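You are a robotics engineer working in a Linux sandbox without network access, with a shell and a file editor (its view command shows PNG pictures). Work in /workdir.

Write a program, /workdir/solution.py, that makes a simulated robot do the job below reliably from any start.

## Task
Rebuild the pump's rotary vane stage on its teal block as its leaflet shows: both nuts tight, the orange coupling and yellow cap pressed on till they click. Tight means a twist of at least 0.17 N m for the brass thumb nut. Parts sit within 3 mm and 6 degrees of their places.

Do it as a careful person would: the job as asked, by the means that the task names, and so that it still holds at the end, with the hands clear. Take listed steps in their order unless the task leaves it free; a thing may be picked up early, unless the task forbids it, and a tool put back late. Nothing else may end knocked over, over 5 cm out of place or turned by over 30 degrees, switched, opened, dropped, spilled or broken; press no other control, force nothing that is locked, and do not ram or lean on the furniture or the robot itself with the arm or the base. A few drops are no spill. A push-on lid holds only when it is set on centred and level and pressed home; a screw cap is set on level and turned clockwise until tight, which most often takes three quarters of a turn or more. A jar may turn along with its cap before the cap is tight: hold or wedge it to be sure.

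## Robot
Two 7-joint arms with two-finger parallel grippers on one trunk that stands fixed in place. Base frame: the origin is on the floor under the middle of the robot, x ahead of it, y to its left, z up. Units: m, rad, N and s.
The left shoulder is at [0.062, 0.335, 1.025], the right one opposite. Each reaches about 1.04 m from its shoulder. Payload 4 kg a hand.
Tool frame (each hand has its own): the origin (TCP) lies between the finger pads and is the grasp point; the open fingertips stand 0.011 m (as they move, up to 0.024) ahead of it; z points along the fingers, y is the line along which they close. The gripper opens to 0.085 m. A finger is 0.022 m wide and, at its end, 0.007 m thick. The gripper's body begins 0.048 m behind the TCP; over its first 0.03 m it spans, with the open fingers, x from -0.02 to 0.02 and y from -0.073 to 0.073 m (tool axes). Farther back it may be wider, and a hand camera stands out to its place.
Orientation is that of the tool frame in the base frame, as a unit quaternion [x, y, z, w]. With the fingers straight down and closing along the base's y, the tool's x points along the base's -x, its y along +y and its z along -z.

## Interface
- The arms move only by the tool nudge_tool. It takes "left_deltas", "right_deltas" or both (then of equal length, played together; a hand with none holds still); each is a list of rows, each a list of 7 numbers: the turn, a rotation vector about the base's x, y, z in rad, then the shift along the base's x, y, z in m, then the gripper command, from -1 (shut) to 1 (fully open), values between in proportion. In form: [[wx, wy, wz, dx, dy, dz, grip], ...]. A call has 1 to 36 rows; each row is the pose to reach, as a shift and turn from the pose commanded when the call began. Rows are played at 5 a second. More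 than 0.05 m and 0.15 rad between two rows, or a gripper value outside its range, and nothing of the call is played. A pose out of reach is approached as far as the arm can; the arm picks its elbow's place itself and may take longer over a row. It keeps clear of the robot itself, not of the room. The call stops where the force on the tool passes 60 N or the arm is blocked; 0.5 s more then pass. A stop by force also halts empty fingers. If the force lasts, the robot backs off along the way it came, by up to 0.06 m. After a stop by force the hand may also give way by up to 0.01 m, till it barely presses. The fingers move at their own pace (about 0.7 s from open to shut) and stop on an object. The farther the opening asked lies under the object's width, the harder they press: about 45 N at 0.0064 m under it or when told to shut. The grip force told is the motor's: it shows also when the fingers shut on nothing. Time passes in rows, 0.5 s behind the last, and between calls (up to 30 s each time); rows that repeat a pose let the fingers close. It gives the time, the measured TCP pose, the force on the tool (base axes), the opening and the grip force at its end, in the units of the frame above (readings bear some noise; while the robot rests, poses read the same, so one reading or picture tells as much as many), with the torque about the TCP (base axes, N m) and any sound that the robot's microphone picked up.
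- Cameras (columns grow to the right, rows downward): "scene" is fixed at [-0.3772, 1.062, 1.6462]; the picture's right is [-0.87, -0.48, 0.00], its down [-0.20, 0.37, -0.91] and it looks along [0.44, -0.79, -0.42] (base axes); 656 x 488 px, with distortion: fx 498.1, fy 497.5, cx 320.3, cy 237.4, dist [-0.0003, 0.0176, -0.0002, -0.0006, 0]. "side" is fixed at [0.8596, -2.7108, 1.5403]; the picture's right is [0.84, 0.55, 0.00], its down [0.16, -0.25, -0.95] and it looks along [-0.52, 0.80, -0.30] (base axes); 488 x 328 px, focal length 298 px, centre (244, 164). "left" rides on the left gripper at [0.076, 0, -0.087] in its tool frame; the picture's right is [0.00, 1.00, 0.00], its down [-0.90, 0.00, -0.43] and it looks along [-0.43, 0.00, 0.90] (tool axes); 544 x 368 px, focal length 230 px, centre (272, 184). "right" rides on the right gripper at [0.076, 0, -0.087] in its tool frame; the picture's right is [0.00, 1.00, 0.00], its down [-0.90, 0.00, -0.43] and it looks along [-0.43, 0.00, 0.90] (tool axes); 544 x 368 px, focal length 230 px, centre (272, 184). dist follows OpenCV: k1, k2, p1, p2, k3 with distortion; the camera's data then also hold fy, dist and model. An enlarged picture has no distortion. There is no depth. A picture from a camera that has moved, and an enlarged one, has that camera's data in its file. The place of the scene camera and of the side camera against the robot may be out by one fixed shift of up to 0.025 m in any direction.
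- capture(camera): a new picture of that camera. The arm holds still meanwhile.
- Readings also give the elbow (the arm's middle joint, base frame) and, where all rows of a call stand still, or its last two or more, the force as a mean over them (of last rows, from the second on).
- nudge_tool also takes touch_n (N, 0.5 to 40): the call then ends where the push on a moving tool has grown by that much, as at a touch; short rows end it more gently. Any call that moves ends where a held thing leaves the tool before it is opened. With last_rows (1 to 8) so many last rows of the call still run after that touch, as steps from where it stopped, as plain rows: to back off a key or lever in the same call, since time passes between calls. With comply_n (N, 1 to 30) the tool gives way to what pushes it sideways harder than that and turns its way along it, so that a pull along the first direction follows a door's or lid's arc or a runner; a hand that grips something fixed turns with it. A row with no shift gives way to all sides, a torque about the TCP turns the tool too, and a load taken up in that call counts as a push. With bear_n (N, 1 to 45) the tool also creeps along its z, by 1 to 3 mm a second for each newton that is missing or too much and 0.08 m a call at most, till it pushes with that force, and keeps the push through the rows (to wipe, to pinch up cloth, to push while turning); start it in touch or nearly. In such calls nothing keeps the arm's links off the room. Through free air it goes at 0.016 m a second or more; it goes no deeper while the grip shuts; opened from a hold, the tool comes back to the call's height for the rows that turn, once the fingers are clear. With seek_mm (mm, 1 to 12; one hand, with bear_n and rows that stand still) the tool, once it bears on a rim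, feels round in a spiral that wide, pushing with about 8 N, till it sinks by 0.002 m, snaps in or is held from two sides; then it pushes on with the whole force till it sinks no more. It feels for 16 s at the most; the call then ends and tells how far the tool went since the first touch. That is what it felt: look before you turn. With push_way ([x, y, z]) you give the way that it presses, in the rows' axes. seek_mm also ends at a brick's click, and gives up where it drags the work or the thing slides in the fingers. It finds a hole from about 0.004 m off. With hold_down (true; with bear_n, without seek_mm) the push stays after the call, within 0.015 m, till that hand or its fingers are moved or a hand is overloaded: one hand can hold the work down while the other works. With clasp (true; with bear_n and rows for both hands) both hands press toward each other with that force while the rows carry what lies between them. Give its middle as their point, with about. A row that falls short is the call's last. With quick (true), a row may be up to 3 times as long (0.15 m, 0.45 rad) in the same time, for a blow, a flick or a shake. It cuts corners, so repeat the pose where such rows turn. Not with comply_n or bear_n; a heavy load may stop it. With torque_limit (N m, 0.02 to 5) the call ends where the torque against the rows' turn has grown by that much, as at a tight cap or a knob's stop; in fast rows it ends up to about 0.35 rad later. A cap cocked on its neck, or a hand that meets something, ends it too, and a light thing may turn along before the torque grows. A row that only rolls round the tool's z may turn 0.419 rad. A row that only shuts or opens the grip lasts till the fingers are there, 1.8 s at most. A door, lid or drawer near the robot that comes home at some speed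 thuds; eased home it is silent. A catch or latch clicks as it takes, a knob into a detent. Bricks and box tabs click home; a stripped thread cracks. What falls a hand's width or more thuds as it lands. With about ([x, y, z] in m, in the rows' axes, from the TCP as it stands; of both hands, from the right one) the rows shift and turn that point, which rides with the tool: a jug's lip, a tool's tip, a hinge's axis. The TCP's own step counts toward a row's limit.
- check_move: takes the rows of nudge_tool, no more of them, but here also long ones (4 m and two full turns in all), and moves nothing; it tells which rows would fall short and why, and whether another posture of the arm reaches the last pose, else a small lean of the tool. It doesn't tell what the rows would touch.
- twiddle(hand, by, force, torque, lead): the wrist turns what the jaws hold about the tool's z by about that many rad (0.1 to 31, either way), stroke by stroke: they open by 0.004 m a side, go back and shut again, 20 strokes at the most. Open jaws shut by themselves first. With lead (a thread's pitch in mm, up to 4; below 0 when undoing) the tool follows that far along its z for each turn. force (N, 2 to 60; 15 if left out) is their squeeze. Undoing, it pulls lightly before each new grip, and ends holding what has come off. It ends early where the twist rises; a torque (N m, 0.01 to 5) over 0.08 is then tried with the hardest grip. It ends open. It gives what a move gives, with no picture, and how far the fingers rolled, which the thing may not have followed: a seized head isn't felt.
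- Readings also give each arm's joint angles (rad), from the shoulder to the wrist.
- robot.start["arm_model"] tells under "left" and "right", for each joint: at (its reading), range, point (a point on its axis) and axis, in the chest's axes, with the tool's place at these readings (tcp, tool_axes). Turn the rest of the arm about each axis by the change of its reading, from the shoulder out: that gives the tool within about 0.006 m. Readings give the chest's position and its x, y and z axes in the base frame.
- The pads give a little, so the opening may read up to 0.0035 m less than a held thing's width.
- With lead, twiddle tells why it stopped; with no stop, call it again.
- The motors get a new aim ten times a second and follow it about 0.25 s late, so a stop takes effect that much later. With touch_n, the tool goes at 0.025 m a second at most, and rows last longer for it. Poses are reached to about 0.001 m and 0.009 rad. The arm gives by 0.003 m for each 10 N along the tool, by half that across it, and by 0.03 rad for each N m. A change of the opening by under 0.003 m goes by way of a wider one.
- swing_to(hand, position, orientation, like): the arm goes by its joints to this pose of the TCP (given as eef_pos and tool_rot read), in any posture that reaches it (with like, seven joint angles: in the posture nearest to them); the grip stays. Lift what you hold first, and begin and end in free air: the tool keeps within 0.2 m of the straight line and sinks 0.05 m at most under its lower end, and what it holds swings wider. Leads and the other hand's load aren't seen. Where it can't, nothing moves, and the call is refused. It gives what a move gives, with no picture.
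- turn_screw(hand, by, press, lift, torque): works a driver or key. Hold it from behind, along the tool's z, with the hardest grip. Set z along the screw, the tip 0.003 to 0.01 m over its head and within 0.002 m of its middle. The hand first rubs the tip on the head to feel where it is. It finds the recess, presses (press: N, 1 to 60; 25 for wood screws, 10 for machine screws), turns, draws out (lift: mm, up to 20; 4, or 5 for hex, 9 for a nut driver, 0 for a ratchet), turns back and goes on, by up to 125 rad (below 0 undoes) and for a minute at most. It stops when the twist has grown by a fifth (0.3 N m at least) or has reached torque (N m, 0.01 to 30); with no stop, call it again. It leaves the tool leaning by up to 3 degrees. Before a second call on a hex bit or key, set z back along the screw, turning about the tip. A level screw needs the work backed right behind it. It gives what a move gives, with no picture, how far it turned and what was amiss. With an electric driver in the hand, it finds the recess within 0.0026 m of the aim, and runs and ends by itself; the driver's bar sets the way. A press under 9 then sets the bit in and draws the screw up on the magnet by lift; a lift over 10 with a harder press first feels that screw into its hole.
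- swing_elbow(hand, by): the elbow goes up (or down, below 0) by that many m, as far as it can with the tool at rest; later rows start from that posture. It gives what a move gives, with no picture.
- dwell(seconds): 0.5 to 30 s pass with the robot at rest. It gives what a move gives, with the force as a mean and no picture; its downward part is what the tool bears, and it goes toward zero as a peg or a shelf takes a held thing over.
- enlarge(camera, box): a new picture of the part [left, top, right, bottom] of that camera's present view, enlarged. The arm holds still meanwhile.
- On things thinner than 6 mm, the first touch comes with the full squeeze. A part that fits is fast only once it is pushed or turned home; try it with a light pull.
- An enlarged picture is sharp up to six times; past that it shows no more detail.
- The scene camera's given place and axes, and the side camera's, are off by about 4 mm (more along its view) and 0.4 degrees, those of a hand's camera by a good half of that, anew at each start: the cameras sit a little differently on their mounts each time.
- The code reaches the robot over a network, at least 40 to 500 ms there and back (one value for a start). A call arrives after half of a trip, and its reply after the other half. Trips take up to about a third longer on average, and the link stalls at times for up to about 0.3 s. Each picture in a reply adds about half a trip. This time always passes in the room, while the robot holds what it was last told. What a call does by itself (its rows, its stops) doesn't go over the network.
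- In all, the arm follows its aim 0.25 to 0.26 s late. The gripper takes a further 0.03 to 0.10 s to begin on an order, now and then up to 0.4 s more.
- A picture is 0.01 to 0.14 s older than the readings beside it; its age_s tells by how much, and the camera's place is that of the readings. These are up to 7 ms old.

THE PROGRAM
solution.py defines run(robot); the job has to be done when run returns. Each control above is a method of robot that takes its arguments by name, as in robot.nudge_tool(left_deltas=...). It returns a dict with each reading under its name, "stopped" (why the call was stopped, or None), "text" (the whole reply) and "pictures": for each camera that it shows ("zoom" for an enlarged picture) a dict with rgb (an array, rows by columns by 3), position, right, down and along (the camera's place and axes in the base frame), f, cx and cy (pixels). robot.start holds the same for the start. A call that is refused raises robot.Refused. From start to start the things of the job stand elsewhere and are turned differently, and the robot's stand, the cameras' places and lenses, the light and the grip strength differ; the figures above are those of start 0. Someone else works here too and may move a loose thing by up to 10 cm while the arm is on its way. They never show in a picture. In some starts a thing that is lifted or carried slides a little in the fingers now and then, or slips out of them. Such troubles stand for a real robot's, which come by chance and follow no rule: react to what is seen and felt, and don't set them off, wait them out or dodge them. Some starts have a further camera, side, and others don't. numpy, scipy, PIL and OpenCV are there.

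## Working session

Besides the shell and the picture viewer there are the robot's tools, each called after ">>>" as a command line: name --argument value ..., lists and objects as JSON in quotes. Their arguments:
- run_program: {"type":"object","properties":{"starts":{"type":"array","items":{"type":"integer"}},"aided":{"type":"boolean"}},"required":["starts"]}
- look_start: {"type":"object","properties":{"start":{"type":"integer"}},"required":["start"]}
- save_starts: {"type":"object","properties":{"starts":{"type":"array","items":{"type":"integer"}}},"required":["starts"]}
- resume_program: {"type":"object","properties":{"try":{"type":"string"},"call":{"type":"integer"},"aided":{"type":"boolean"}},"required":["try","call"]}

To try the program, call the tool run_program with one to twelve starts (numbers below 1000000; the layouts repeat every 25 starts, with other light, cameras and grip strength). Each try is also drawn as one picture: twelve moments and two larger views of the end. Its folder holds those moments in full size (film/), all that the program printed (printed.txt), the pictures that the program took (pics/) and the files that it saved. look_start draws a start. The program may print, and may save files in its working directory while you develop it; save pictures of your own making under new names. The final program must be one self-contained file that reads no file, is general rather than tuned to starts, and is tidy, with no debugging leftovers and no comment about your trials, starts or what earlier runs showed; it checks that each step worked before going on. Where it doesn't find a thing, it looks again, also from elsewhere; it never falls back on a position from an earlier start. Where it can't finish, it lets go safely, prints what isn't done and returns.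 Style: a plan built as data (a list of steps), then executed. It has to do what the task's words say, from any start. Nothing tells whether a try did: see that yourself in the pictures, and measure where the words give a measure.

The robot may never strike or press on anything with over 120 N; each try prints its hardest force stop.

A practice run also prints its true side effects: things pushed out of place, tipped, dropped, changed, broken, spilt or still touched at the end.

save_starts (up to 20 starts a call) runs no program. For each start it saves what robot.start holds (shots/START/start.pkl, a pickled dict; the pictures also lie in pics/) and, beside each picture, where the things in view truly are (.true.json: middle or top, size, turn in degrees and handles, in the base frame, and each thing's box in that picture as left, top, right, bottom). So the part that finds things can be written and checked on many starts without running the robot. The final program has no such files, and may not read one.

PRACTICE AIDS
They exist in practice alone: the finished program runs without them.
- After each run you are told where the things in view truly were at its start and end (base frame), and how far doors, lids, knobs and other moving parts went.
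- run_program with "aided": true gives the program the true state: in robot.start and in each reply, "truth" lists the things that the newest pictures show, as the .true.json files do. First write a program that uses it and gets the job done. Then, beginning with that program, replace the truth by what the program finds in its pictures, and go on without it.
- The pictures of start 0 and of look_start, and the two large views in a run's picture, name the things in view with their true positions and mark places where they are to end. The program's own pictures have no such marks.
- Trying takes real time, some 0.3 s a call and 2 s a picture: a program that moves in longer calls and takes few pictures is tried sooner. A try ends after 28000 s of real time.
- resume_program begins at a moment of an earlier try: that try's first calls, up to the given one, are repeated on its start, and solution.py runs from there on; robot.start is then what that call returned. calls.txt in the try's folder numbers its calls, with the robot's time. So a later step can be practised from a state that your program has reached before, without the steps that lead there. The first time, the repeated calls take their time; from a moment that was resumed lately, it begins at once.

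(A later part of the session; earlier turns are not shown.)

```bash
cd /workdir; ls; wc -l src/*; cat src/10_frames.py src/20_shape.py src/25_parts.py
```

```text
dev
dev.txt
old
pics
runs
shots
snaps.pkl
solution.py
src
start0
   84 src/10_frames.py
  127 src/20_shape.py
  184 src/25_parts.py
  327 src/30_vision.py
  245 src/40_arm.py
  349 src/50_bench.py
  550 src/60_fitter.py
   46 src/70_plan.py
 1912 total
"""Rebuilds the pump's rotary vane stage on its block.

PLAN, at the end of this file, lists the leaflet's steps; run() carries them out. Things are
found by fitting their known shapes to the edges in the hand cameras' pictures. Poses are
4 x 4 matrices in the base frame; lengths are in metres unless they are marked as mm.
"""
from collections import Counter
from contextlib import suppress
from dataclasses import dataclass, replace
from functools import cached_property, lru_cache, partial
from itertools import chain, islice, product
from typing import Callable

import cv2
import numpy as np
from scipy.optimize import least_squares
from scipy.spatial import ConvexHull, cKDTree
from scipy.spatial.transform import Rotation

MM = 0.001
DEG = np.pi / 180
UP = np.array([0.0, 0.0, 1.0])


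class Trouble(Exception):
    """Something did not go as it should; the message says what was seen or felt."""


# ---------------------------------------------------------------------------- frames

def frame(shift=(0, 0, 0), turn=(0, 0, 0)):
    pose = np.eye(4)
    pose[:3, :3] = cv2.Rodrigues(np.array(turn, float))[0]
    pose[:3, 3] = shift
    return pose


def yawed(angle, shift=(0, 0, 0)):
    return frame(shift, (0, 0, angle))


def raised(pose, height):
    return frame(UP * height) @ pose


def alike(pose, period):
    """All the poses in which a thing with this period looks as it does in this one."""
    return [pose @ yawed(turn) for turn in np.arange(0, 2 * np.pi - 0.01, period or 15 * DEG)]


def inverse(pose):
    back = np.eye(4)
    back[:3, :3] = pose[:3, :3].T
    back[:3, 3] = -pose[:3, :3].T @ pose[:3, 3]
    return back


def carry(pose, points):
    return np.asarray(points, float) @ pose[:3, :3].T + pose[:3, 3]


def turn_between(start, goal):
    return Rotation.from_matrix(goal[:3, :3] @ start[:3, :3].T).as_rotvec()


def bearing(vector):
    return np.arctan2(vector[1], vector[0])


def tilt_of(pose):
    return np.arccos(np.clip(pose[2, 2], -1, 1))


def wrap(angle, period=2 * np.pi):
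    return (angle + period / 2) % period - period / 2


def length(vectors):
    return np.linalg.norm(vectors, axis=-1)


def unit(vectors):
    return vectors / np.maximum(length(vectors), 1e-12)[..., None]


# ---------------------------------------------------------------------------- shapes (in mm)

def circle(radius, x=0.0, y=0.0, corners=64):
    angles = (np.arange(corners) + 0.5) * 2 * np.pi / corners
    return np.column_stack([x + radius * np.cos(angles), y + radius * np.sin(angles)])


def hull(*outlines):
    points = np.vstack(outlines)
    return points[ConvexHull(points).vertices]


def oblong(long, wide, radius, x=0.0, y=0.0):
    return hull(*[circle(radius, x + i * (long / 2 - radius), y + j * (wide / 2 - radius), 24)
                  for i in (-1, 1) for j in (-1, 1)])


def loop(outline, z, inset=0.0):
    """The outline, drawn in by inset and lifted to z, as points in metres."""
    along = unit(np.roll(outline, -1, 0) - outline)
    along = unit(along + np.roll(along, 1, 0))
    inward = np.column_stack([-along[:, 1], along[:, 0]])
    return np.column_stack([outline + inset * inward, np.full(len(outline), z)]) * MM


def spaced(points, spacing):
    """Evenly spaced points round a closed loop, and the loop's direction at each."""
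    closed = np.vstack([points, points[:1]])
    way = np.r_[0, np.cumsum(length(np.diff(closed, axis=0)))]
    count = int(max(24, min(way[-1] / spacing, 140)))
    at = (np.arange(count) + 0.5) * way[-1] / count
    ahead, behind = (np.column_stack([np.interp(at + d, way, c) for c in closed.T])
                     for d in (0.2 * MM, -0.2 * MM))
    return (ahead + behind) / 2, unit(ahead - behind)


class Convex:
    """The convex hull of some points, as the planes that bound it."""

    def __init__(self, corners):
        self.corners = np.asarray(corners, float)
        self.planes = np.unique(ConvexHull(self.corners).equations.round(7), axis=0)

    def outside(self, points):
        return (points @ self.planes[:, :3].T + self.planes[:, 3]).max(-1)

    def hides(self, points, eye, margin=-0.08 * MM):
        near = points @ self.planes[:, :3].T + self.planes[:, 3] - margin
        slope = (eye - points) @ self.planes[:, :3].T
        cross = -near / np.where(abs(slope) < 1e-12, 1e-12, slope)
        enter = np.where(slope < 0, cross, 0).max(1)
        leave = np.where(slope >= 0, cross, 1).min(1)
        return np.maximum(enter, 0) < np.minimum(leave, 1)


class Prism(Convex):
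    """An upright convex piece of a thing; bevel is the (width, height) of its top edge."""

    def __init__(self, outline, foot, top, bevel=None, drawn=True):
        shoulder = top - (bevel[1] if bevel else 0)
        self.wall = loop(outline, foot), loop(outline, shoulder)
        self.rims = [*self.wall] + ([loop(outline, top, bevel[0])] if bevel else [])
        self.drawn = drawn
        few = cv2.approxPolyDP(outline.astype(np.float32), 0.07, True)[:, 0]
        keep = cKDTree(outline).query(few)[1]
        super().__init__(np.vstack([rim[keep] for rim in self.rims]))

    def cloud(self, step):
        """Points all over the wall, on levels at most step apart."""
        height = self.rims[-1][0, 2] - self.rims[0][0, 2]
        levels = np.linspace(0, height, 2 + int(height / step))
        return (spaced(self.rims[0], 2 * MM)[0][::2, None] + levels[:, None] * UP).reshape(-1, 3)

    def flanks(self, eye, spacing):
        """Points on the two upright lines that bound the wall as seen from eye."""
        foot, top = self.wall
        facing = np.cross(np.roll(foot, -1, 0) - foot, eye - foot)[:, 2] < 0
        ends = np.flatnonzero(facing != np.roll(facing, 1))
        rise = np.arange(spacing / 2, top[0, 2] - foot[0, 2], spacing)
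        return (foot[ends, None] + rise[:, None] * UP).reshape(-1, 3)


class Shape:
    """A thing as convex pieces and as marks (outline, z, +1 if facing up else -1) on them.

    bore is the radius of an opening along its axis through which other things can be seen.
    """

    def __init__(self, pieces, marks=(), spacing=1.0, bore=0.0):
        self.pieces, self.spacing, self.bore = pieces, spacing * MM, bore * MM
        lines = [(rim, 0) for piece in pieces if piece.drawn for rim in piece.rims]
        lines += [(loop(outline, z), facing) for outline, z, facing in marks]
        samples = [spaced(points, self.spacing) for points, _ in lines]
        self.points = np.vstack([points for points, _ in samples])
        self.along = np.vstack([along for _, along in samples])
        self.facing = np.concatenate([np.full(len(s[0]), f) for s, (_, f) in zip(samples, lines)])
        self.corners = np.vstack([piece.corners for piece in pieces])
        low, high = self.corners.min(0), self.corners.max(0)
        self.middle, self.size = (low + high) / 2, high - low
        self.radius = length(self.corners - self.middle).max()
        self.cloud = np.vstack([piece.cloud(0.01) for piece in pieces])

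    def hides(self, points, eye, margin=-0.08 * MM):
        hidden = np.zeros(len(points), bool)
        near = length(np.cross(self.middle - eye, unit(points - eye))) < self.radius + margin + MM
        if self.bore:
            shares = np.clip((np.array([[0], [self.size[2]]]) - points[:, 2]) / (eye - points)[:, 2], 0, 1)
            near &= (length(points[:, :2] + shares[..., None] * (eye - points)[:, :2]) > self.bore).any(0)
        if near.any():
            hidden[near] = np.any([piece.hides(points[near], eye, margin) for piece in self.pieces], axis=0)
        return hidden

    def outside(self, points):
        return np.min([piece.outside(points) for piece in self.pieces], axis=0)

    def edges(self, eye, outline_only=False):
        """The points and directions of the edges that show from eye (in the thing's frame)."""
        shown = (self.facing == 0) | (self.facing * unit(eye - self.points)[:, 2] > 0.17)
        flanks = np.vstack([piece.flanks(eye, self.spacing) for piece in self.pieces if piece.drawn])
        points = np.vstack([self.points[shown], flanks])
        along = np.vstack([self.along[shown], np.tile(UP, (len(flanks), 1))])
        clear = ~self.hides(points, eye)
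        if outline_only:
            clear &= ~self.hides(2 * points - eye, eye, -0.2 * MM)
        return points[clear], along[clear]


# ---------------------------------------------------------------------------- the kit (in mm)

STUD, PORT, SHAFT = 48.0, 90.0, 2.6     # studs and ports along the block, the shaft across it
FLANGE = hull(circle(29), circle(11, STUD), circle(11, -STUD))
BOSS = np.array([PORT, 0, 33]) * MM     # the brass port, which looks much like a nut
ARC = np.linspace(np.arcsin(3 / 19.85), np.pi - np.arcsin(3 / 19.85), 28)
CHEEK = 19.85 * np.column_stack([np.cos(ARC), np.sin(ARC)])
# Ways to lie: degrees of tilt, and of spin about the thing's own axis.
UPRIGHT, ON_SIDE, ON_FACE, PAST_SIDE, ON_HEAD = (0, 0), (90, 0), (90, 90), (105, 0), (180, 0)

# The least and the most hue (degrees, from -30), saturation and brightness (the table's is 1).
COLOURS = {
    "teal": ((160, 0.15, 0.0), (215, 0.80, 9.0)),
    "beige": ((20, 0.08, 0.9), (70, 0.42, 9.0)),
    "brown": ((-15, 0.33, 0.0), (30, 1.00, 1.3)),
    "brass": ((33, 0.25, 0.2), (66, 1.00, 9.0)),
    "orange": ((13, 0.45, 0.5), (35, 1.00, 9.0)),
    "yellow": ((36, 0.45, 0.6), (64, 1.00, 9.0)),
    "blue": ((212, 0.35, 0.1), (250, 1.00, 9.0)),
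    "black": ((-30, 0.00, 0.0), (330, 0.60, 0.5)),
    "red": ((-25, 0.25, 0.3), (16, 1.00, 9.0)),
}


def through(outline, foot, top):
    return [(outline, foot, -1), (outline, top, 1)]


@dataclass(eq=False)
class Kind:
    name: str
    shape: Shape
    period: float           # the turn after which it looks the same again; 0 if it is round
    colour: str = ""
    dot: tuple = ()         # where its red dot is
    berths: tuple = ()      # where it may stand in the rotor stand
    falls: tuple = ()       # how else than upright it may lie
    topples: tuple = ()     # how it may be let go, to tip over toward upright
    width: float = 0.0      # across the place where it is gripped
    waists: tuple = ()      # the heights above its foot at which it can be pinched when it has fallen
    floor: float = 0.0      # the height above its foot down to which the fingers may reach
    sided: bool = False     # the fingers must close along its own y
    aside: float = 0.0      # how far along its own x the fingers stand off its middle
    hub: float = 0.0        # how far along its own y the place where it is gripped lies

    @property
    def landings(self):
        """The ways in which it may be put down, those nearest to upright first."""
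        return UPRIGHT, *self.falls[:-1], *self.topples, *self.falls[-1:]

    def rest(self, fall=UPRIGHT):
        """Its pose when it lies so, with its middle over the origin."""
        pose = frame(turn=(0, fall[0] * DEG, 0)) @ yawed(fall[1] * DEG)
        return frame((*-carry(pose, self.shape.middle)[:2], -carry(pose, self.shape.corners)[:, 2].min())) @ pose


BLOCK = Kind("block", Shape(
    [Prism(oblong(224, 80, 10.6), 0, 24), Prism(circle(11, PORT), 24, 36.5, (0.5, 0.5))]
    + [Prism(circle(3, x), 24, 69, (1, 1.5)) for x in (-STUD, STUD)],
    [(circle(6.6, 0, SHAFT), 24, 1), (circle(11.8, -PORT), 24, 1),
     (circle(4.25, 0, -34.8), 24.2, 1), (circle(5.2, PORT), 36.5, 1)], 1.5),
    2 * np.pi, "teal", dot=(0, -34.8, 24.2))
STAND = Kind("rotor stand", Shape(
    [Prism(oblong(52, 200, 6.3), 0, 17.8)]
    + [Prism(oblong(19.6, 13, 0.5, 0, y), 17.8, 26, drawn=False) for y in (-23.5, 23.5)], (), 1.5),
    np.pi, "beige")
STATOR = Kind("stator", Shape(
    [Prism(FLANGE, 0, 27.9)],
    through(circle(24.2), 0, 27.9) + through(circle(4.45, STUD), 0, 27.9)
    + through(circle(4.45, -STUD), 0, 27.9), bore=24.3),
    np.pi, falls=((90, 68),), topples=((45, 68),), width=58, waists=(14, 21), floor=6, sided=True)
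ROTOR = Kind("rotor", Shape(
    [Prism(CHEEK, 12.3, 39.1), Prism(-CHEEK, 12.3, 39.1), Prism(oblong(12.3, 7, 0.2), 12.3, 38.9),
     Prism(circle(5), 39, 72, (1.6, 1.6)), Prism(circle(5), 1, 12.3), Prism(circle(4), 0, 1)]),
    np.pi, berths=((0, 74, 6), (0, -74, 6)), falls=(ON_SIDE, ON_FACE),
    width=10, waists=(56, 27), floor=46)
VANE = Kind("vane", Shape([Prism(oblong(13, 4.9, 0.6), 0, 26.9)], (), 0.5),
            np.pi, "brown", berths=((0, 23.5, 18), (0, -23.5, 18)), falls=(ON_FACE, ON_SIDE),
            width=5, waists=(19, 13.5), floor=15.5, sided=True, aside=4.5)
COVER = Kind("cover", Shape(
    [Prism(FLANGE, 0, 7.8), Prism(circle(12.05, 0, SHAFT), 7.8, 19.9, (0.5, 0.5))],
    through(circle(5.55, 0, SHAFT), 0, 19.9) + through(circle(3.6, STUD), 0, 7.8)
    + through(circle(3.6, -STUD), 0, 7.8) + [(circle(4.05, 0, -19.9), 8, 1)]),
    2 * np.pi, dot=(0, -19.9, 8), falls=(ON_HEAD,), topples=((68, 0), (68, 180)),
    width=24, waists=(4,), floor=9.8, hub=SHAFT)
NUT = Kind("thumb nut", Shape(
    [Prism(circle(12), 5.3, 16, (0.5, 0.5)), Prism(circle(7), 0, 5.3)], through(circle(3.87), 0, 16)),
    0, "brass", falls=(ON_SIDE, (47, 0), ON_HEAD), topples=(PAST_SIDE,), width=24, waists=(11, 8), floor=5.5)
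COUPLING = Kind("coupling", Shape([Prism(circle(13), 0, 20.1, (1.4, 1.3))], [(circle(6), 0, -1)]),
                0, "orange", falls=(ON_SIDE, ON_HEAD), topples=(PAST_SIDE,), width=26, waists=(10,), floor=4)
STRAINER = Kind("strainer", Shape(
    [Prism(circle(14), 16.4, 25, (0.5, 0.5)), Prism(circle(10), 0, 16.4)], [(circle(9.5), 25, 1)]),
    0, "blue", falls=((76, 0), ON_HEAD), topples=(PAST_SIDE,), width=28, waists=(21, 9), floor=17.5)
POPPET = Kind("poppet", Shape(
    [Prism(circle(7.45), 10.8, 20.9, (1.9, 1.8)), Prism(circle(2.95), 1.2, 10.8), Prism(circle(2), 0, 1.2)], (), 0.6),
    0, "black", berths=((0, 74.4, 6.7), (0, -74.4, 6.7)), falls=(ON_SIDE, ON_HEAD), topples=(PAST_SIDE,),
    width=15, waists=(15.5, 13, 5), floor=12.3)
CAP = Kind("cap", Shape([Prism(circle(14.95), 0, 30.1, (2, 2))], [(circle(12), 0, -1)]),
           0, "yellow", falls=(ON_SIDE, ON_HEAD), topples=(PAST_SIDE,), width=30, waists=(15,), floor=10)


@dataclass(eq=False)
class Thing:
    kind: Kind
    pose: np.ndarray = None     # None as long as it has to be looked for
    fitted: bool = False
    last_seen: np.ndarray = None

    def move(self, motion):
        self.pose = motion @ self.pose

    def lose(self):
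        if self.pose is not None:
            self.last_seen, self.pose = self.middle, None

    def may_be_at(self, place):
        if self.pose is not None:
            return length((self.pose - place)[:2, 3]) < 0.004
        return self.last_seen is not None and length((self.last_seen - place[:3, 3])[:2]) < 0.05

    @property
    def middle(self):
        return carry(self.pose, self.kind.shape.middle)

    @property
    def corners(self):
        return carry(self.pose, self.kind.shape.corners)

    @property
    def cloud(self):
        return carry(self.pose, self.kind.shape.cloud)

    @property
    def lying(self):
        return abs(self.pose[2, 2]) < 0.7

    def edges(self, eye):
        """The points and directions of the edges that show from eye; of a black thing on its side, its outline."""
        points, along = self.kind.shape.edges(carry(inverse(self.pose), eye), self.kind.colour == "black" and self.lying)
        return carry(self.pose, points), along @ self.pose[:3, :3].T

    def outside(self, points):
        return self.kind.shape.outside(carry(inverse(self.pose), points))

    def hides(self, points, eye, margin=-0.08 * MM):
        back = inverse(self.pose)
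        return self.kind.shape.hides(carry(back, points), carry(back, eye), margin)


class Gone(Trouble):
    """A thing is not as it was thought to be, and has to be looked for anew."""

    def __init__(self, thing, how):
        super().__init__(f"the {thing.kind.name} {how}")
        thing.lose()


# ---------------------------------------------------------------------------- the hand

CAMERA = frame((0.076, 0, -0.087), (0, -25.5 * DEG, 0)) @ yawed(90 * DEG)
WIDEST, PAD = 0.085, 0.022      # the widest opening, and the breadth of a finger


def fingertip(width):
    """How far the fingertips stand ahead of the TCP at this opening."""
    return np.sqrt(0.05715 ** 2 - (width / 2 - 0.0053) ** 2) - 0.0328


@lru_cache(maxsize=None)
def hand_pieces(width_mm):
    """The fingers, their links, the body, its back and the camera as convex pieces in the tool frame."""
    half, tip = width_mm / 2, fingertip(width_mm * MM) / MM
    sections = [
        (11, [(half, tip), (half + 7.5, tip), (half, tip - 38), (half + 7.5, tip - 38)]),
        (8, [(half + 7, tip - 2), (half + 14, tip - 14), (half + 7, tip - 40), (half + 20, tip - 40)]),
        (19.5, [(half + 1, tip - 42), (half + 14, tip - 39), (half + 32, tip - 53), (6, -84), (70, -82)])]
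    pieces = [[(x, side * y, z) for x in (-depth, depth) for y, z in outline]
              for depth, outline in sections for side in (-1, 1)]
    pieces.append([(x, y, z) for x, y in circle(40, corners=8) for z in (-68, -300)])
    pieces.append(list(product((-57, 0), (-27, 27), (-80, -110))))
    pieces.append(list(product((40, 95), (-25, 25), (-90, -125))))
    return [Convex(np.array(corners) * MM) for corners in pieces]
```

```bash
cd /workdir; cat src/30_vision.py src/40_arm.py
```

```text
# ---------------------------------------------------------------------------- seeing

def grain_of(image, blur):
    """Per pixel the direction of the edge there, as the cosine and sine of twice its angle."""
    across, down = (cv2.Scharr(image, -1, *order) / 32 for order in ((1, 0), (0, 1)))
    aa, dd, ad = (across ** 2).sum(2), (down ** 2).sum(2), (across * down).sum(2)
    faint = 16 + 4 * np.median(aa + dd)
    both = np.dstack([aa - dd, 2 * ad]) / (aa + dd + faint)[..., None]
    return cv2.GaussianBlur(both.astype(np.float32), (0, 0), blur)


def doubled(normals):
    x, y = normals.T
    return np.column_stack([x * x - y * y, 2 * x * y]).astype(np.float32)


class View:
    """One picture of a hand camera."""

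    def __init__(self, picture, arm):
        self.arm, self.width = arm, arm.width
        self.rgb = cv2.GaussianBlur(np.asarray(picture["rgb"], np.float32), (0, 0), 0.7)
        self.size = np.array(self.rgb.shape[1::-1])
        self.f, self.centre = picture["f"], np.array([picture["cx"], picture["cy"]]) - 0.5
        told = frame(picture["position"])
        axes = np.column_stack([picture[axis] for axis in ("right", "down", "along")])
        told[:3, :3] = Rotation.from_matrix(axes).as_matrix()
        self.tool = told @ inverse(CAMERA)
        self.grains = {}
        self.twin = None        # a picture of the same things from a little to one side

    @property
    def camera(self):
        return self.tool @ self.arm.mount

    @property
    def eye(self):
        return self.camera[:3, 3]

    def project(self, points, camera=None):
        seen = carry(inverse(self.camera if camera is None else camera), points)
        return seen[..., :2] / np.maximum(seen[..., 2:], 0.01) * self.f + self.centre

    def onto(self, pixels, height):
        """Where the sight lines through these pixels meet the level plane at this height."""
        rays = np.insert((pixels - self.centre) / self.f, 2, 1.0, axis=-1) @ self.camera[:3, :3].T
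        return self.eye + rays * (height - self.eye[2]) / np.minimum(rays[..., 2:], -0.05)

    def pixel_size(self, point):
        return length(point - self.eye) / self.f

    def sample(self, image, pixels, how=cv2.INTER_LINEAR):
        return cv2.remap(image, np.asarray(pixels, np.float32), None, how)

    def shows(self, points, others=(), margin=0.3 * MM):
        """Which points lie in the picture and behind neither the hand nor another thing."""
        pixels = self.project(points)
        shown = ((pixels > 3) & (pixels < self.size - 4)).all(1)
        back = inverse(self.tool)
        for piece in hand_pieces(round(self.width / MM))[:-1]:
            shown &= ~piece.hides(carry(back, points), carry(back, self.eye), max(0.5 * MM, margin / 3))
        for other in others:
            shown &= ~other.hides(points, self.eye, margin)
        return shown

    def edges(self, things, others=()):
        """The edges of these things that show: points, their pixels and the normals there."""
        found = []
        for thing in things:
            points, along = thing.edges(self.eye)
            shown = self.shows(points, [t for t in (*things, *others) if t is not thing])
            end_on = abs((unit(points - self.eye) * along).sum(1)) > 0.96
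            found.append(np.hstack([points, along])[shown & ~end_on])
        points, along = np.hsplit(np.vstack(found), 2)
        pixels = self.project(points)
        return points, pixels, unit(self.project(points + 1e-4 * along) - pixels)[:, ::-1] * (1, -1)

    def grain(self, blur):
        blur = max(0.5, round(2 * blur) / 2)
        if blur not in self.grains:
            self.grains[blur] = grain_of(self.rgb, blur)
        return self.grains[blur]

    @cached_property
    def hsv(self):
        """The picture's colours, with its prevailing grey taken as white."""
        few = self.rgb[::4, ::4].reshape(-1, 3)
        grey = few[(few.min(1) > 0.76 * few.max(1)) & (few.min(1) > 45) & (few.max(1) < 215)]
        white = np.median(grey, 0) if len(grey) > len(few) / 20 else np.full(3, 130, np.float32)
        hsv = cv2.cvtColor(self.rgb / white, cv2.COLOR_RGB2HSV)
        hsv[..., 0] = (hsv[..., 0] + 30) % 360 - 30
        return hsv

    def mask(self, colour):
        low, high = COLOURS[colour]
        return ((self.hsv >= low) & (self.hsv <= high)).all(2).astype(np.float32)

    def share(self, colour, points):
        """The share of these points at which the picture has this colour."""
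        return float(self.sample(self.mask(colour), self.project(points)[None]).mean()) if len(points) else 0.0

    def agreement(self, points, normals, shifts, step):
        """For each shift, how well the picture's edges run along the shifted model edges."""
        few = slice(None, None, max(1, len(points) // 110))
        turn = self.camera[:3, :3]
        seen = ((points[few] - self.eye) @ turn).astype(np.float32) + (shifts @ turn).astype(np.float32)[:, None]
        pixels = seen[..., :2] / seen[..., 2:] * np.float32(self.f) + self.centre.astype(np.float32)
        grain = self.grain(0.45 * step / self.pixel_size(points.mean(0)))
        wanted = doubled(normals[few])
        return self.sample(grain, pixels).reshape(len(shifts), -1) @ wanted.ravel() / len(wanted)

    def nearest_edges(self, pixels, normals, reach):
        """For each pixel the offset along its normal to the nearest clear edge, and if there is one."""
        steps = np.arange(-reach - 1, reach + 1.01, 0.5)
        line = pixels[:, None] + steps[:, None] * normals[:, None]
        beside = (normals[:, ::-1] * (1, -1))[:, None]
        left, middle, right = (self.sample(self.rgb, line + k * beside, cv2.INTER_CUBIC) for k in (-1, 0, 1))
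        shade = (left + middle + right) / 3
        rise = length(shade[:, 2:] - shade[:, :-2])
        before, here, after = rise[:, :-2], rise[:, 1:-1], rise[:, 2:]
        steps, askew = steps[2:-2], length(right - left)[:, 2:-2] / 2
        crest = (here >= before) & (here > after) & (here > 3.5) & (askew < 0.5 * here)
        best = (crest * np.minimum(here, 20) * np.exp(-(steps / reach) ** 2)).argmax(1)
        pick = np.arange(len(best)), best
        bend = np.minimum(before[pick] - 2 * here[pick] + after[pick], -1e-6)
        return steps[best] + np.clip(0.25 * (before[pick] - after[pick]) / bend, -0.5, 0.5), crest[pick]

    def match(self, points, pixels, normals, reach):
        """Pairs the picture's edges near the model's with the model edge nearest to each."""
        offsets, found = self.nearest_edges(pixels, normals, reach)
        hits = (pixels + offsets[:, None] * normals)[found]
        near = np.column_stack([np.flatnonzero(found), cKDTree(pixels).query(hits, 4)[1]])
        gaps = abs(((hits[:, None] - pixels[near]) * normals[near]).sum(2))
        parallel = abs((normals[near] * normals[found][:, None]).sum(2)) > 0.95
        own = near[np.arange(len(near)), np.where(parallel, gaps, np.inf).argmin(1)]
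        return points[own], hits, normals[own]


@dataclass
class Fit:
    """The motion that takes things from where they were thought to be to where they show."""
    motion: np.ndarray
    quality: float = 0.0        # the share of their visible edges that the pictures bear out


def moved(things, motion):
    return [Thing(thing.kind, motion @ thing.pose) for thing in things]


def about(point, shift=(0, 0, 0), turn=(0, 0, 0)):
    return frame(point + shift, turn) @ frame(-point)


def search(things, view, others, reach, turns=((0, 0, 0),), axes=np.eye(3)[:2]):
    """The best of a grid of shifts along two axes and of some turns, as a motion."""
    pivot = things[0].middle
    step = max(reach / 14, 1.5 * view.pixel_size(pivot))
    line = np.arange(-np.ceil(reach / step), np.ceil(reach / step) + 1) * step
    shifts = np.array(list(product(line, line))) @ axes
    best = (-1.0, np.eye(4))
    for turn in turns:
        points, _, normals = view.edges(moved(things, about(pivot, turn=turn)), others)
        if len(points) >= 12:
            scores = view.agreement(points, normals, shifts, step) * (1 - 0.1 * length(shifts) / reach)
            if scores.max() > best[0]:
                best = scores.max(), about(pivot, shifts[scores.argmax()], turn)
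    return best[1]


def refine(things, views, others, motion, slack, axes=np.eye(3), reaches=(6, 4, 3, 2, 2)):
    """Fits things that move as one. slack is how far they may shift and turn along these axes."""
    pivot = things[0].middle
    basis = np.kron(np.eye(2), axes) * slack
    for reach in reaches:
        pairs = []
        for view in views:
            edges = view.edges(moved(things, motion), others)
            if len(edges[0]) >= 12:
                points, hits, normals = view.match(*edges, reach)
                pairs.append((view, carry(inverse(motion), points), hits, normals))
        if not pairs:
            return Fit(motion)
        for _ in range(3):
            middle = carry(motion, pivot)
            gone = np.linalg.pinv(basis) @ np.r_[middle - pivot, turn_between(np.eye(4), motion)]
            normal, pull = np.eye(6), -gone
            for view, points, hits, normals in pairs:
                points = carry(motion, points)
                seen = carry(inverse(view.camera), points)
                miss = ((hits - view.project(points)) * normals).sum(1)
                way = np.column_stack([normals, -(normals * seen[:, :2]).sum(1) / seen[:, 2]])
                way = way * view.f / seen[:, 2:] @ view.camera[:3, :3].T
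                slopes = np.hstack([way, np.cross(points - middle, way)]) @ basis
                weighted = slopes.T * 0.2 / (1 + (4 * miss / reach) ** 2)
                normal, pull = normal + weighted @ slopes, pull + weighted @ miss
            change = basis @ np.linalg.solve(normal, pull)
            motion = about(middle, change[:3], change[3:]) @ motion
    return Fit(motion, support(moved(things, motion), views[-1], others))


def support(things, view, others=()):
    """The share of the things' visible edges that have an edge of the picture on them."""
    _, pixels, normals = view.edges(things, others)
    if len(pixels) < 12:
        return 0.0
    return float(view.nearest_edges(pixels, normals, 1.5)[1].mean())


def spins(span, step):
    count = int(np.ceil(span / step))
    return [(0, 0, angle) for angle in np.linspace(-span, span, 2 * count + 1)]


def fit_level(things, view, others, reach, span, sink=0.0):
    """Fits things that rest level and may be shifted by reach, turned by span and higher or lower by sink."""
    first = things[0]
    turning = first.kind.period or abs(first.pose[2, 2]) < 0.99
    step = max(reach / 14, 1.5 * view.pixel_size(first.middle))
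    motion = search(things, view, others, reach, spins(span if turning else 0, 1.5 * step / first.kind.shape.radius))
    if first.kind is ROTOR and first.lying:
        rolls = np.outer(np.arange(-90 * DEG, 90 * DEG, max(step / 0.015, 3 * DEG)), (motion @ first.pose)[:3, 2])
        motion = search(moved(things, motion), view, others, step, rolls) @ motion
    return refine(things, [view], others, motion, np.array([0.01, 0.01, sink, 0, 0, 0.2 if turning else 0]))


def fit_askew(thing, views, others):
    """Fits a thing that may lie tilted and higher or lower than thought; gives its pose."""
    ghost, big = Thing(thing.kind, thing.pose), thing.kind.shape.radius > 0.03
    if len(views) > 1:
        ray = unit(views[0].eye - ghost.middle)
        ghost.move(search([ghost], views[1], others, 0.02, axes=np.array([ray, 0.15 * np.cross(ray, UP)])))
    if big:
        turns = [turn_between(ghost.pose, yawed(z * DEG) @ ghost.pose @ frame(turn=(x * DEG, y * DEG, 0)))
                 for x, y, z in product(range(-45, 46, 15), range(-30, 31, 15), range(-15, 16, 5))]
        ghost.move(search([ghost], views[0], others, 0.35 * thing.kind.shape.radius, turns))
    angles = np.arange(-6, 7) * (5 if big else 7) * DEG
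    slack = np.array([0.01, 0.01, 0.01, 0.2, 0.2, 0.2 if thing.kind.period else 0])
    for _ in range(1 + big):
        for view, axis in product(views, (0, 1, 2) if thing.kind.period else (0, 1)):
            ghost.move(search([ghost], view, others, 0.004, np.outer(angles, ghost.pose[:3, axis])))
        ghost.move(refine([ghost], views, others, np.eye(4), slack, ghost.pose[:3, :3], (10, 8, 6, 4, 3, 2, 2)).motion)
    return ghost.pose


def landed(thing, eye, others):
    """The thing's pose, brought toward eye till it is out of the things on which it then lies."""
    cloud, ray = thing.cloud, unit(eye - thing.middle)
    near = [other for other in others
            if length(np.cross(other.middle - eye, ray)) < other.kind.shape.radius + thing.kind.shape.radius]
    for way in np.arange(0, 0.11, 0.002):
        if not any(other.outside(cloud + way * ray).min() < -2 * MM for other in near):
            return frame(way * ray) @ thing.pose
    return thing.pose


def tint(thing, view, others):
    """From 0 to 1: how well the picture has the thing's colour and its red dot."""
    kind, worth = thing.kind, 1.0
    if kind.colour:
        points = view.edges([thing], others)[0]
        worth *= min(1.0, view.share(kind.colour, 0.8 * points + 0.2 * points.sum(0) / max(len(points), 1)) / 0.45)
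    if kind.dot:
        worth *= 0.6 + 0.4 * min(1.0, 2 * view.share("red", carry(thing.pose, loop(circle(2, *kind.dot[:2], 8), kind.dot[2]))))
    return worth


def likeness(thing, view, others):
    return support([thing], view, others) * tint(thing, view, others)


def evidence(thing, view, others):
    """The number of the thing's edge points that the picture bears out, beyond what chance would give."""
    return len(view.edges([thing], others)[0]) * (likeness(thing, view, others) - 0.6)


def sweep(kind, rest, view, level, count):
    """Poses at which the picture, laid flat, shows the outline of a thing that rests so on this level."""
    points, along = Thing(kind, rest).edges(0.25 * UP)
    height = np.median(points[:, 2])
    flat = (abs(points[:, 2] - height) < 8 * MM) & (abs(along[:, 2]) < 0.9)
    footprint = view.onto(view.size * np.array([[0.5, 0.4], [0, 0], [1, 0], [0, 1], [1, 1]]), level + height)
    step = max(view.pixel_size(footprint[0]), kind.shape.radius / 35, 0.8 * MM)
    low, high = (footprint[0] + np.clip(end - footprint[0], -0.5, 0.5) for end in (footprint.min(0), footprint.max(0)))
    grid = np.dstack(np.meshgrid(np.arange(low[0], high[0], step), np.arange(low[1], high[1], step), level + height))
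    pixels = view.project(grid)
    inside = ((pixels > 0) & (pixels < view.size - 1)).all(2).astype(np.float32)
    grain = cv2.split(grain_of(view.sample(view.rgb, pixels), 0.7) * cv2.erode(inside, np.ones((7, 7)))[..., None])
    paint = view.sample(view.mask(kind.colour), pixels) if kind.colour else inside
    half = int(length(points[:, :2]).max() / step) + 2
    period = kind.period if abs(rest[2, 2]) > 0.99 else 2 * np.pi
    best, turns = np.zeros_like(inside), np.zeros_like(inside)
    for turn in np.arange(0, period or 0.01, 2.2 / half):
        cells = np.round(carry(yawed(turn), points[flat])[:, :2] / step).astype(np.int32) + half
        edges, face = np.zeros((2 * half + 1, 2 * half + 1, 2), np.float32), np.zeros((2 * half + 1,) * 2, np.float32)
        np.add.at(edges, (cells[:, 1], cells[:, 0]), -doubled(unit(carry(yawed(turn), along[flat])[:, :2])) / len(cells))
        cv2.fillConvexPoly(face, cv2.convexHull(cells), 1.0)
        score = 0.1 + sum(cv2.filter2D(g, -1, e) for g, e in zip(grain, cv2.split(edges)))
        score *= np.minimum(1, 2 * cv2.filter2D(paint, -1, face / face.sum()))
        turns[score > best], best = turn, np.maximum(score, best)
    poses = []
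    while len(poses) < count and best.max() > 0.2:
        row, column = np.unravel_index(best.argmax(), best.shape)
        poses.append(yawed(turns[row, column], (*grid[row, column, :2], level)) @ rest)
        cv2.circle(best, (int(column), int(row)), half, 0.0, -1)
    return poses


def solve_mount(views, poses, mount):
    """The camera's place on the hand and the block's pose, from views that each show the block."""
    pairs = []
    for view, (things, others) in zip(views, poses):
        points, hits, normals = view.match(*view.edges(things, others), 2)
        pairs.append((view, carry(inverse(things[0].pose), points), hits, normals))
    first = poses[0][0][0].pose

    def unpack(x):
        return mount @ frame(x[:3] * MM, x[3:6] * MM), first @ yawed(x[9] * MM, x[6:9] * MM)

    def misses(x):
        place, block = unpack(x)
        return np.concatenate([((hits - view.project(carry(block, points), view.tool @ place)) * normals).sum(1)
                               for view, points, hits, normals in pairs] + [x[:6] / 4])

    result = least_squares(misses, np.zeros(10), loss="soft_l1", f_scale=0.4)
    return unpack(result.x)


# ---------------------------------------------------------------------------- moving

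UPPER_ARM, FOREARM, WRIST_TO_TCP = 0.4208, 0.3144, 0.3095
LONGEST_SPAN, SHORTEST_SPAN, MOST_TWIST, MOST_BEND = 0.731, 0.28, 145 * DEG, 110 * DEG
HANDS_APART = 0.27
FINGERS_DOWN = frame(turn=(np.pi, 0, 0))


class Blocked(Trouble):
    """An arm did not get to the end of a motion."""


def pointing(heading, lean=0.0):
    """Fingers down with the camera on the side of heading, the fingertips leant that way."""
    return yawed(heading) @ frame(turn=(0, -lean, 0)) @ FINGERS_DOWN


def heading_of(pose):
    return bearing(pose[:3, 1]) + np.pi / 2


def forearm_to(wrist):
    """The forearm's direction when the wrist is there, seen from the shoulder, and the elbow is up."""
    out, span = unit(wrist), np.clip(length(wrist), SHORTEST_SPAN, LONGEST_SPAN)
    along = (UPPER_ARM ** 2 - FOREARM ** 2 + span ** 2) / (2 * span)
    return ((span - along) * out - np.sqrt(UPPER_ARM ** 2 - along ** 2) * unit(UP - out[2] * out)) / FOREARM


class Arm:
    """One arm with its gripper and camera.

    Poses are those that the camera's pictures tell; the arm's own readings are shifted to agree
    with them. The joints come to rest in small steps, so aim averages over nearby resting poses.
    """

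    def __init__(self, robot, side):
        self.robot, self.side, self.reply = robot, side, robot.start
        self.sign = 1 if side == "left" else -1
        joints = robot.start["arm_model"][side]["point"]
        self.shoulder = np.array(robot.start["chest position"]) + (*joints[0][:2], joints[1][2])
        away = self.sign * 35 * DEG
        self.home = frame(self.shoulder + (0.34 * np.cos(away), 0.34 * np.sin(away), 0.03)) @ pointing(away)
        self.lens = robot.start["pictures"][side]
        self.mount, self.calibrated, self.parked = CAMERA, False, False
        self.bias, self.opening, self.clicks = np.zeros(3), WIDEST, 0
        self.load, self.hold = None, None       # the thing that it holds, and its pose in the tool frame
        self.aim, self.rests = self.pose, 1

    def reading(self, name):
        return np.array(self.reply[f"{self.side}_{name}"], float)

    @property
    def pose(self):
        return frame(self.reading("eef_pos") + self.bias, Rotation.from_quat(self.reading("tool_rot")).as_rotvec())

    @property
    def width(self):
        return float(np.clip(self.reading("width"), 0, WIDEST))

    @property
    def force(self):
        return self.reading("contact_force")

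    # -- what it can reach

    def to_wrist(self, pose):
        return pose[:3, 3] - WRIST_TO_TCP * pose[:3, 2] - self.shoulder

    def twist(self, pose):
        """The hand's heading against the arm's; the last joint is in mid range at 0."""
        return wrap(heading_of(pose) - bearing(self.to_wrist(pose)))

    def strain(self, pose):
        """How awkward this pose is with the elbow up: about 0 when easy, infinite out of reach."""
        wrist = self.to_wrist(pose)
        span, twist = np.sqrt(wrist @ wrist), abs(self.twist(pose))
        if not (np.hypot(*wrist[:2]) > SHORTEST_SPAN and span < LONGEST_SPAN and twist < MOST_TWIST):
            return np.inf
        if length(pose[:2, 3] - self.home[:2, 3] * (1, -1)) < HANDS_APART:
            return np.inf
        forearm, level = forearm_to(wrist), unit(wrist * (1, 1, 0))
        under = forearm[2] * level - (forearm @ level) * UP
        if forearm @ pose[:3, 2] < np.cos(MOST_BEND) or under @ pose[:3, 2] < 0.15:
            return np.inf
        stretch = max(0, 15 * (span - 0.69), 200 * (span - 0.72), 15 * (0.4 - span))
        return 0.3 * (twist / MOST_TWIST) ** 2 + (twist / MOST_TWIST) ** 8 + stretch

    def effort(self, pose):
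        """The strain of coming down to this pose from a little above it; leaning inward adds to it."""
        inward = max(0, -pose[:2, 2] @ unit(pose[:2, 3] - self.shoulder[:2]))
        return max(self.strain(pose), self.strain(raised(pose, 0.055))) + 2 * inward ** 2

    def drawn_in(self, pose):
        """The pose, leant outward and shifted level by as much as it takes to bring it into reach."""
        wrist = self.to_wrist(pose)
        excess = max(0, np.arccos(np.clip(forearm_to(wrist) @ pose[:3, 2], -1, 1)) - MOST_BEND)
        pose = about(pose[:3, 3], turn=0.6 * excess * unit(np.cross(wrist, UP))) @ pose
        wrist = self.to_wrist(pose)
        out, most = length(wrist[:2]), np.sqrt(max(LONGEST_SPAN ** 2 - wrist[2] ** 2, 0.1))
        return frame(wrist * (1, 1, 0) * (np.clip(out, SHORTEST_SPAN - 0.02, most) / out - 1)) @ pose

    def hang(self, *poses):
        """How far the hand and its load reach below the TCP in these poses and between them."""
        corners = [piece.corners for piece in hand_pieces(0)]
        corners += [carry(self.hold, self.load.kind.shape.corners)] if self.load else []
        return max((np.vstack(corners) @ -pose[2, :3]).max() for pose in (FINGERS_DOWN, *poses))

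    # -- motions

    def call(self, control, **arguments):
        try:
            self.reply = getattr(self.robot, control)(**arguments)
        except self.robot.Refused as refusal:
            raise Trouble(f"the {self.side} arm refused {control}: {refusal}") from refusal
        self.clicks += any(sound in str(self.reply.get("heard")) for sound in ("snap", "click"))
        if self.load:
            self.load.pose = self.pose @ self.hold
            if self.width < 2 * MM or "left the tool" in str(self.reply["stopped"]):
                load, self.load = self.load, None
                self.rebase()
                raise Gone(load, "has slipped out of the fingers")
        return self.reply

    def play(self, poses, free=True, **options):
        """Runs through these poses in one call; tells whether it got to the end."""
        start, goal, grip = self.aim, poses[-1], 2 * self.opening / WIDEST - 1
        rows = [[*map(float, (*turn_between(start, pose), *(pose - start)[:3, 3], grip))] for pose in poses]
        reply = self.call("nudge_tool", **{f"{self.side}_deltas": rows}, **options)
        if "out of reach" in reply["text"]:
            self.rebase()
            raise Blocked(f"the {self.side} arm fell short of a pose")
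        way = (goal - start)[:3, 3]
        if reply["stopped"] and "row's line" in reply["text"] and length(way) > 0:
            self.aim = frame(unit(way) * (unit(way) @ (self.pose - goal)[:3, 3])) @ goal
        elif reply["stopped"] or "bear_n" in options or "comply_n" in options:
            self.rebase()
        else:
            self.aim = goal
            if free:
                far = length(way) > 0.06 or length(turn_between(start, goal)) > 0.15
                self.rests = 1 if far else min(self.rests + 1, 5)
                self.aim = about(goal[:3, 3], (self.pose - goal)[:3, 3] / self.rests,
                                 turn_between(goal, self.pose) / min(self.rests, 2)) @ goal
        return not reply["stopped"]

    def rebase(self):
        self.aim, self.rests = self.pose, 1

    def line(self, goal, stride):
        """Poses straight from the present aim to goal, at most stride apart."""
        start = self.aim
        way, turn = (goal - start)[:3, 3], turn_between(start, goal)
        count = int(np.clip(np.ceil(max(length(way) / stride, length(turn) / 0.08)), 1, 36))
        return [about(start[:3, 3], way * k / count, turn * k / count) @ start for k in range(1, count + 1)]

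    def follow(self, poses, free):
        if not self.play(poses, free):
            raise Blocked(f"the {self.side} hand was stopped: {self.reply['stopped']}")

    def shift(self, goal, stride=0.015, free=True):
        self.follow(self.line(goal, stride), free)

    def feel(self, goal, force, stride=0.002):
        """Goes straight toward goal till the push grows by force; tells whether it got there."""
        return self.play(self.line(goal, stride), False, touch_n=force)

    def swing(self, start, goal, twist):
        """Close poses from start to goal that turn the way the last joint allows and stay in reach."""
        sweep = wrap(bearing(self.to_wrist(goal)) - bearing(self.to_wrist(start))) + self.twist(goal) - twist
        lean = turn_between(start, yawed(-sweep) @ goal)
        poses = []
        for share in np.linspace(0, 1, 241)[1:]:
            pose = yawed(sweep * share) @ frame(turn=lean * share) @ start
            pose[:3, 3] = start[:3, 3] + share * (goal - start)[:3, 3]
            poses.append(self.drawn_in(pose))
        return poses

    def travel(self, goal, height, stride=0.04):
        """Goes up to at least this height of the TCP, across, and down to goal; if stopped, it goes back."""
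        start = self.aim
        joint = -self.sign * self.reading("joint angles")[6]
        twist = joint + wrap(self.twist(start) - joint)
        over = [raised(pose, max(0, height - pose[2, 3])) for pose in (start, goal)]
        legs = [self.swing(start, over[0], self.twist(start)), self.swing(*over, twist),
                self.swing(over[1], goal, self.twist(goal))]
        rows = [start]
        for leg in legs:
            gaps = [max(length((b - a)[:3, 3]) / stride, np.linalg.norm((b - a)[:3, :3]) / 0.19)
                    for a, b in zip([rows[-1]] + leg, leg)]
            way = np.cumsum(gaps)
            if way[-1] > 0.02:
                pace = np.cumsum([0.4] + [1] * int(way[-1] + 0.1) + [0.4, 0.15])
                rows += [leg[min(k, len(leg) - 1)] for k in np.searchsorted(way, pace / pace[-1] * way[-1])]
        rows, self.parked = [start] + rows[1:-1] + [goal], False
        for first in range(1, len(rows), 22):
            try:
                self.follow(rows[first:first + 22], first + 22 >= len(rows))
            except Blocked:
                passed = int(np.argmin([np.linalg.norm(row - self.pose) for row in rows]))
                self.play(self.line(rows[max(passed - 1, 0)], 0.02) + rows[:passed][::-1][:5])
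                raise
            self.rests = 0 if first + 22 < len(rows) else self.rests

    def grip(self, opening):
        self.opening = float(np.clip(opening, 0, WIDEST))
        self.play([self.aim], False)

    # -- pictures

    def view(self, points=None):
        """A picture, enlarged to hold these points if any are given."""
        if points is None:
            picture = self.robot.capture(camera=self.side)["pictures"][self.side]
        else:
            seen = carry(inverse(self.pose @ self.mount), points)
            size = np.array(self.lens["rgb"].shape[1::-1])
            pixels = seen[:, :2] / np.maximum(seen[:, 2:], 0.01) * self.lens["f"] + size / 2
            low, high = np.clip(pixels.min(0), 0, size), np.clip(pixels.max(0), 0, size)
            half = size / 2 * np.clip(((high - low) / size).max(), 0.2, 1)
            middle = np.clip((low + high) / 2, half, size - half)
            box = [int(round(edge)) for edge in (*(middle - half), *(middle + half))]
            picture = self.robot.enlarge(camera=self.side, box=box)["pictures"]["zoom"]
        view = View(picture, self)
        self.bias = view.tool[:3, 3] - self.reading("eef_pos")
        if self.load:
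            self.load.pose = view.tool @ self.hold
        return view

    def close_up(self, things, margin):
        corners = np.vstack([thing.corners for thing in things])
        return self.view(np.vstack([corners + (x, y, 0) for x in (-margin, margin) for y in (-margin, margin)]))

    def vantage(self, point, distance, twist=0.0, sight=0.0, lean=0.0):
        """A pose that has point this far from the camera, sight off the tool's axis toward the
        fingers. The hand leans outward by lean, or by as much more as it needs to get there."""
        away = bearing(point - self.shoulder)
        for more in np.r_[0:50:5, -5:-30:-5] * DEG:
            pose = yawed(away) @ frame(turn=(0, -lean - more, 0)) @ pointing(twist)
            ahead = CAMERA[:3, 3] + distance * np.array([-np.sin(sight), 0, np.cos(sight)])
            pose[:3, 3] = point - pose[:3, :3] @ ahead
            if self.strain(pose) < 1.5:
                return pose
        return None
```

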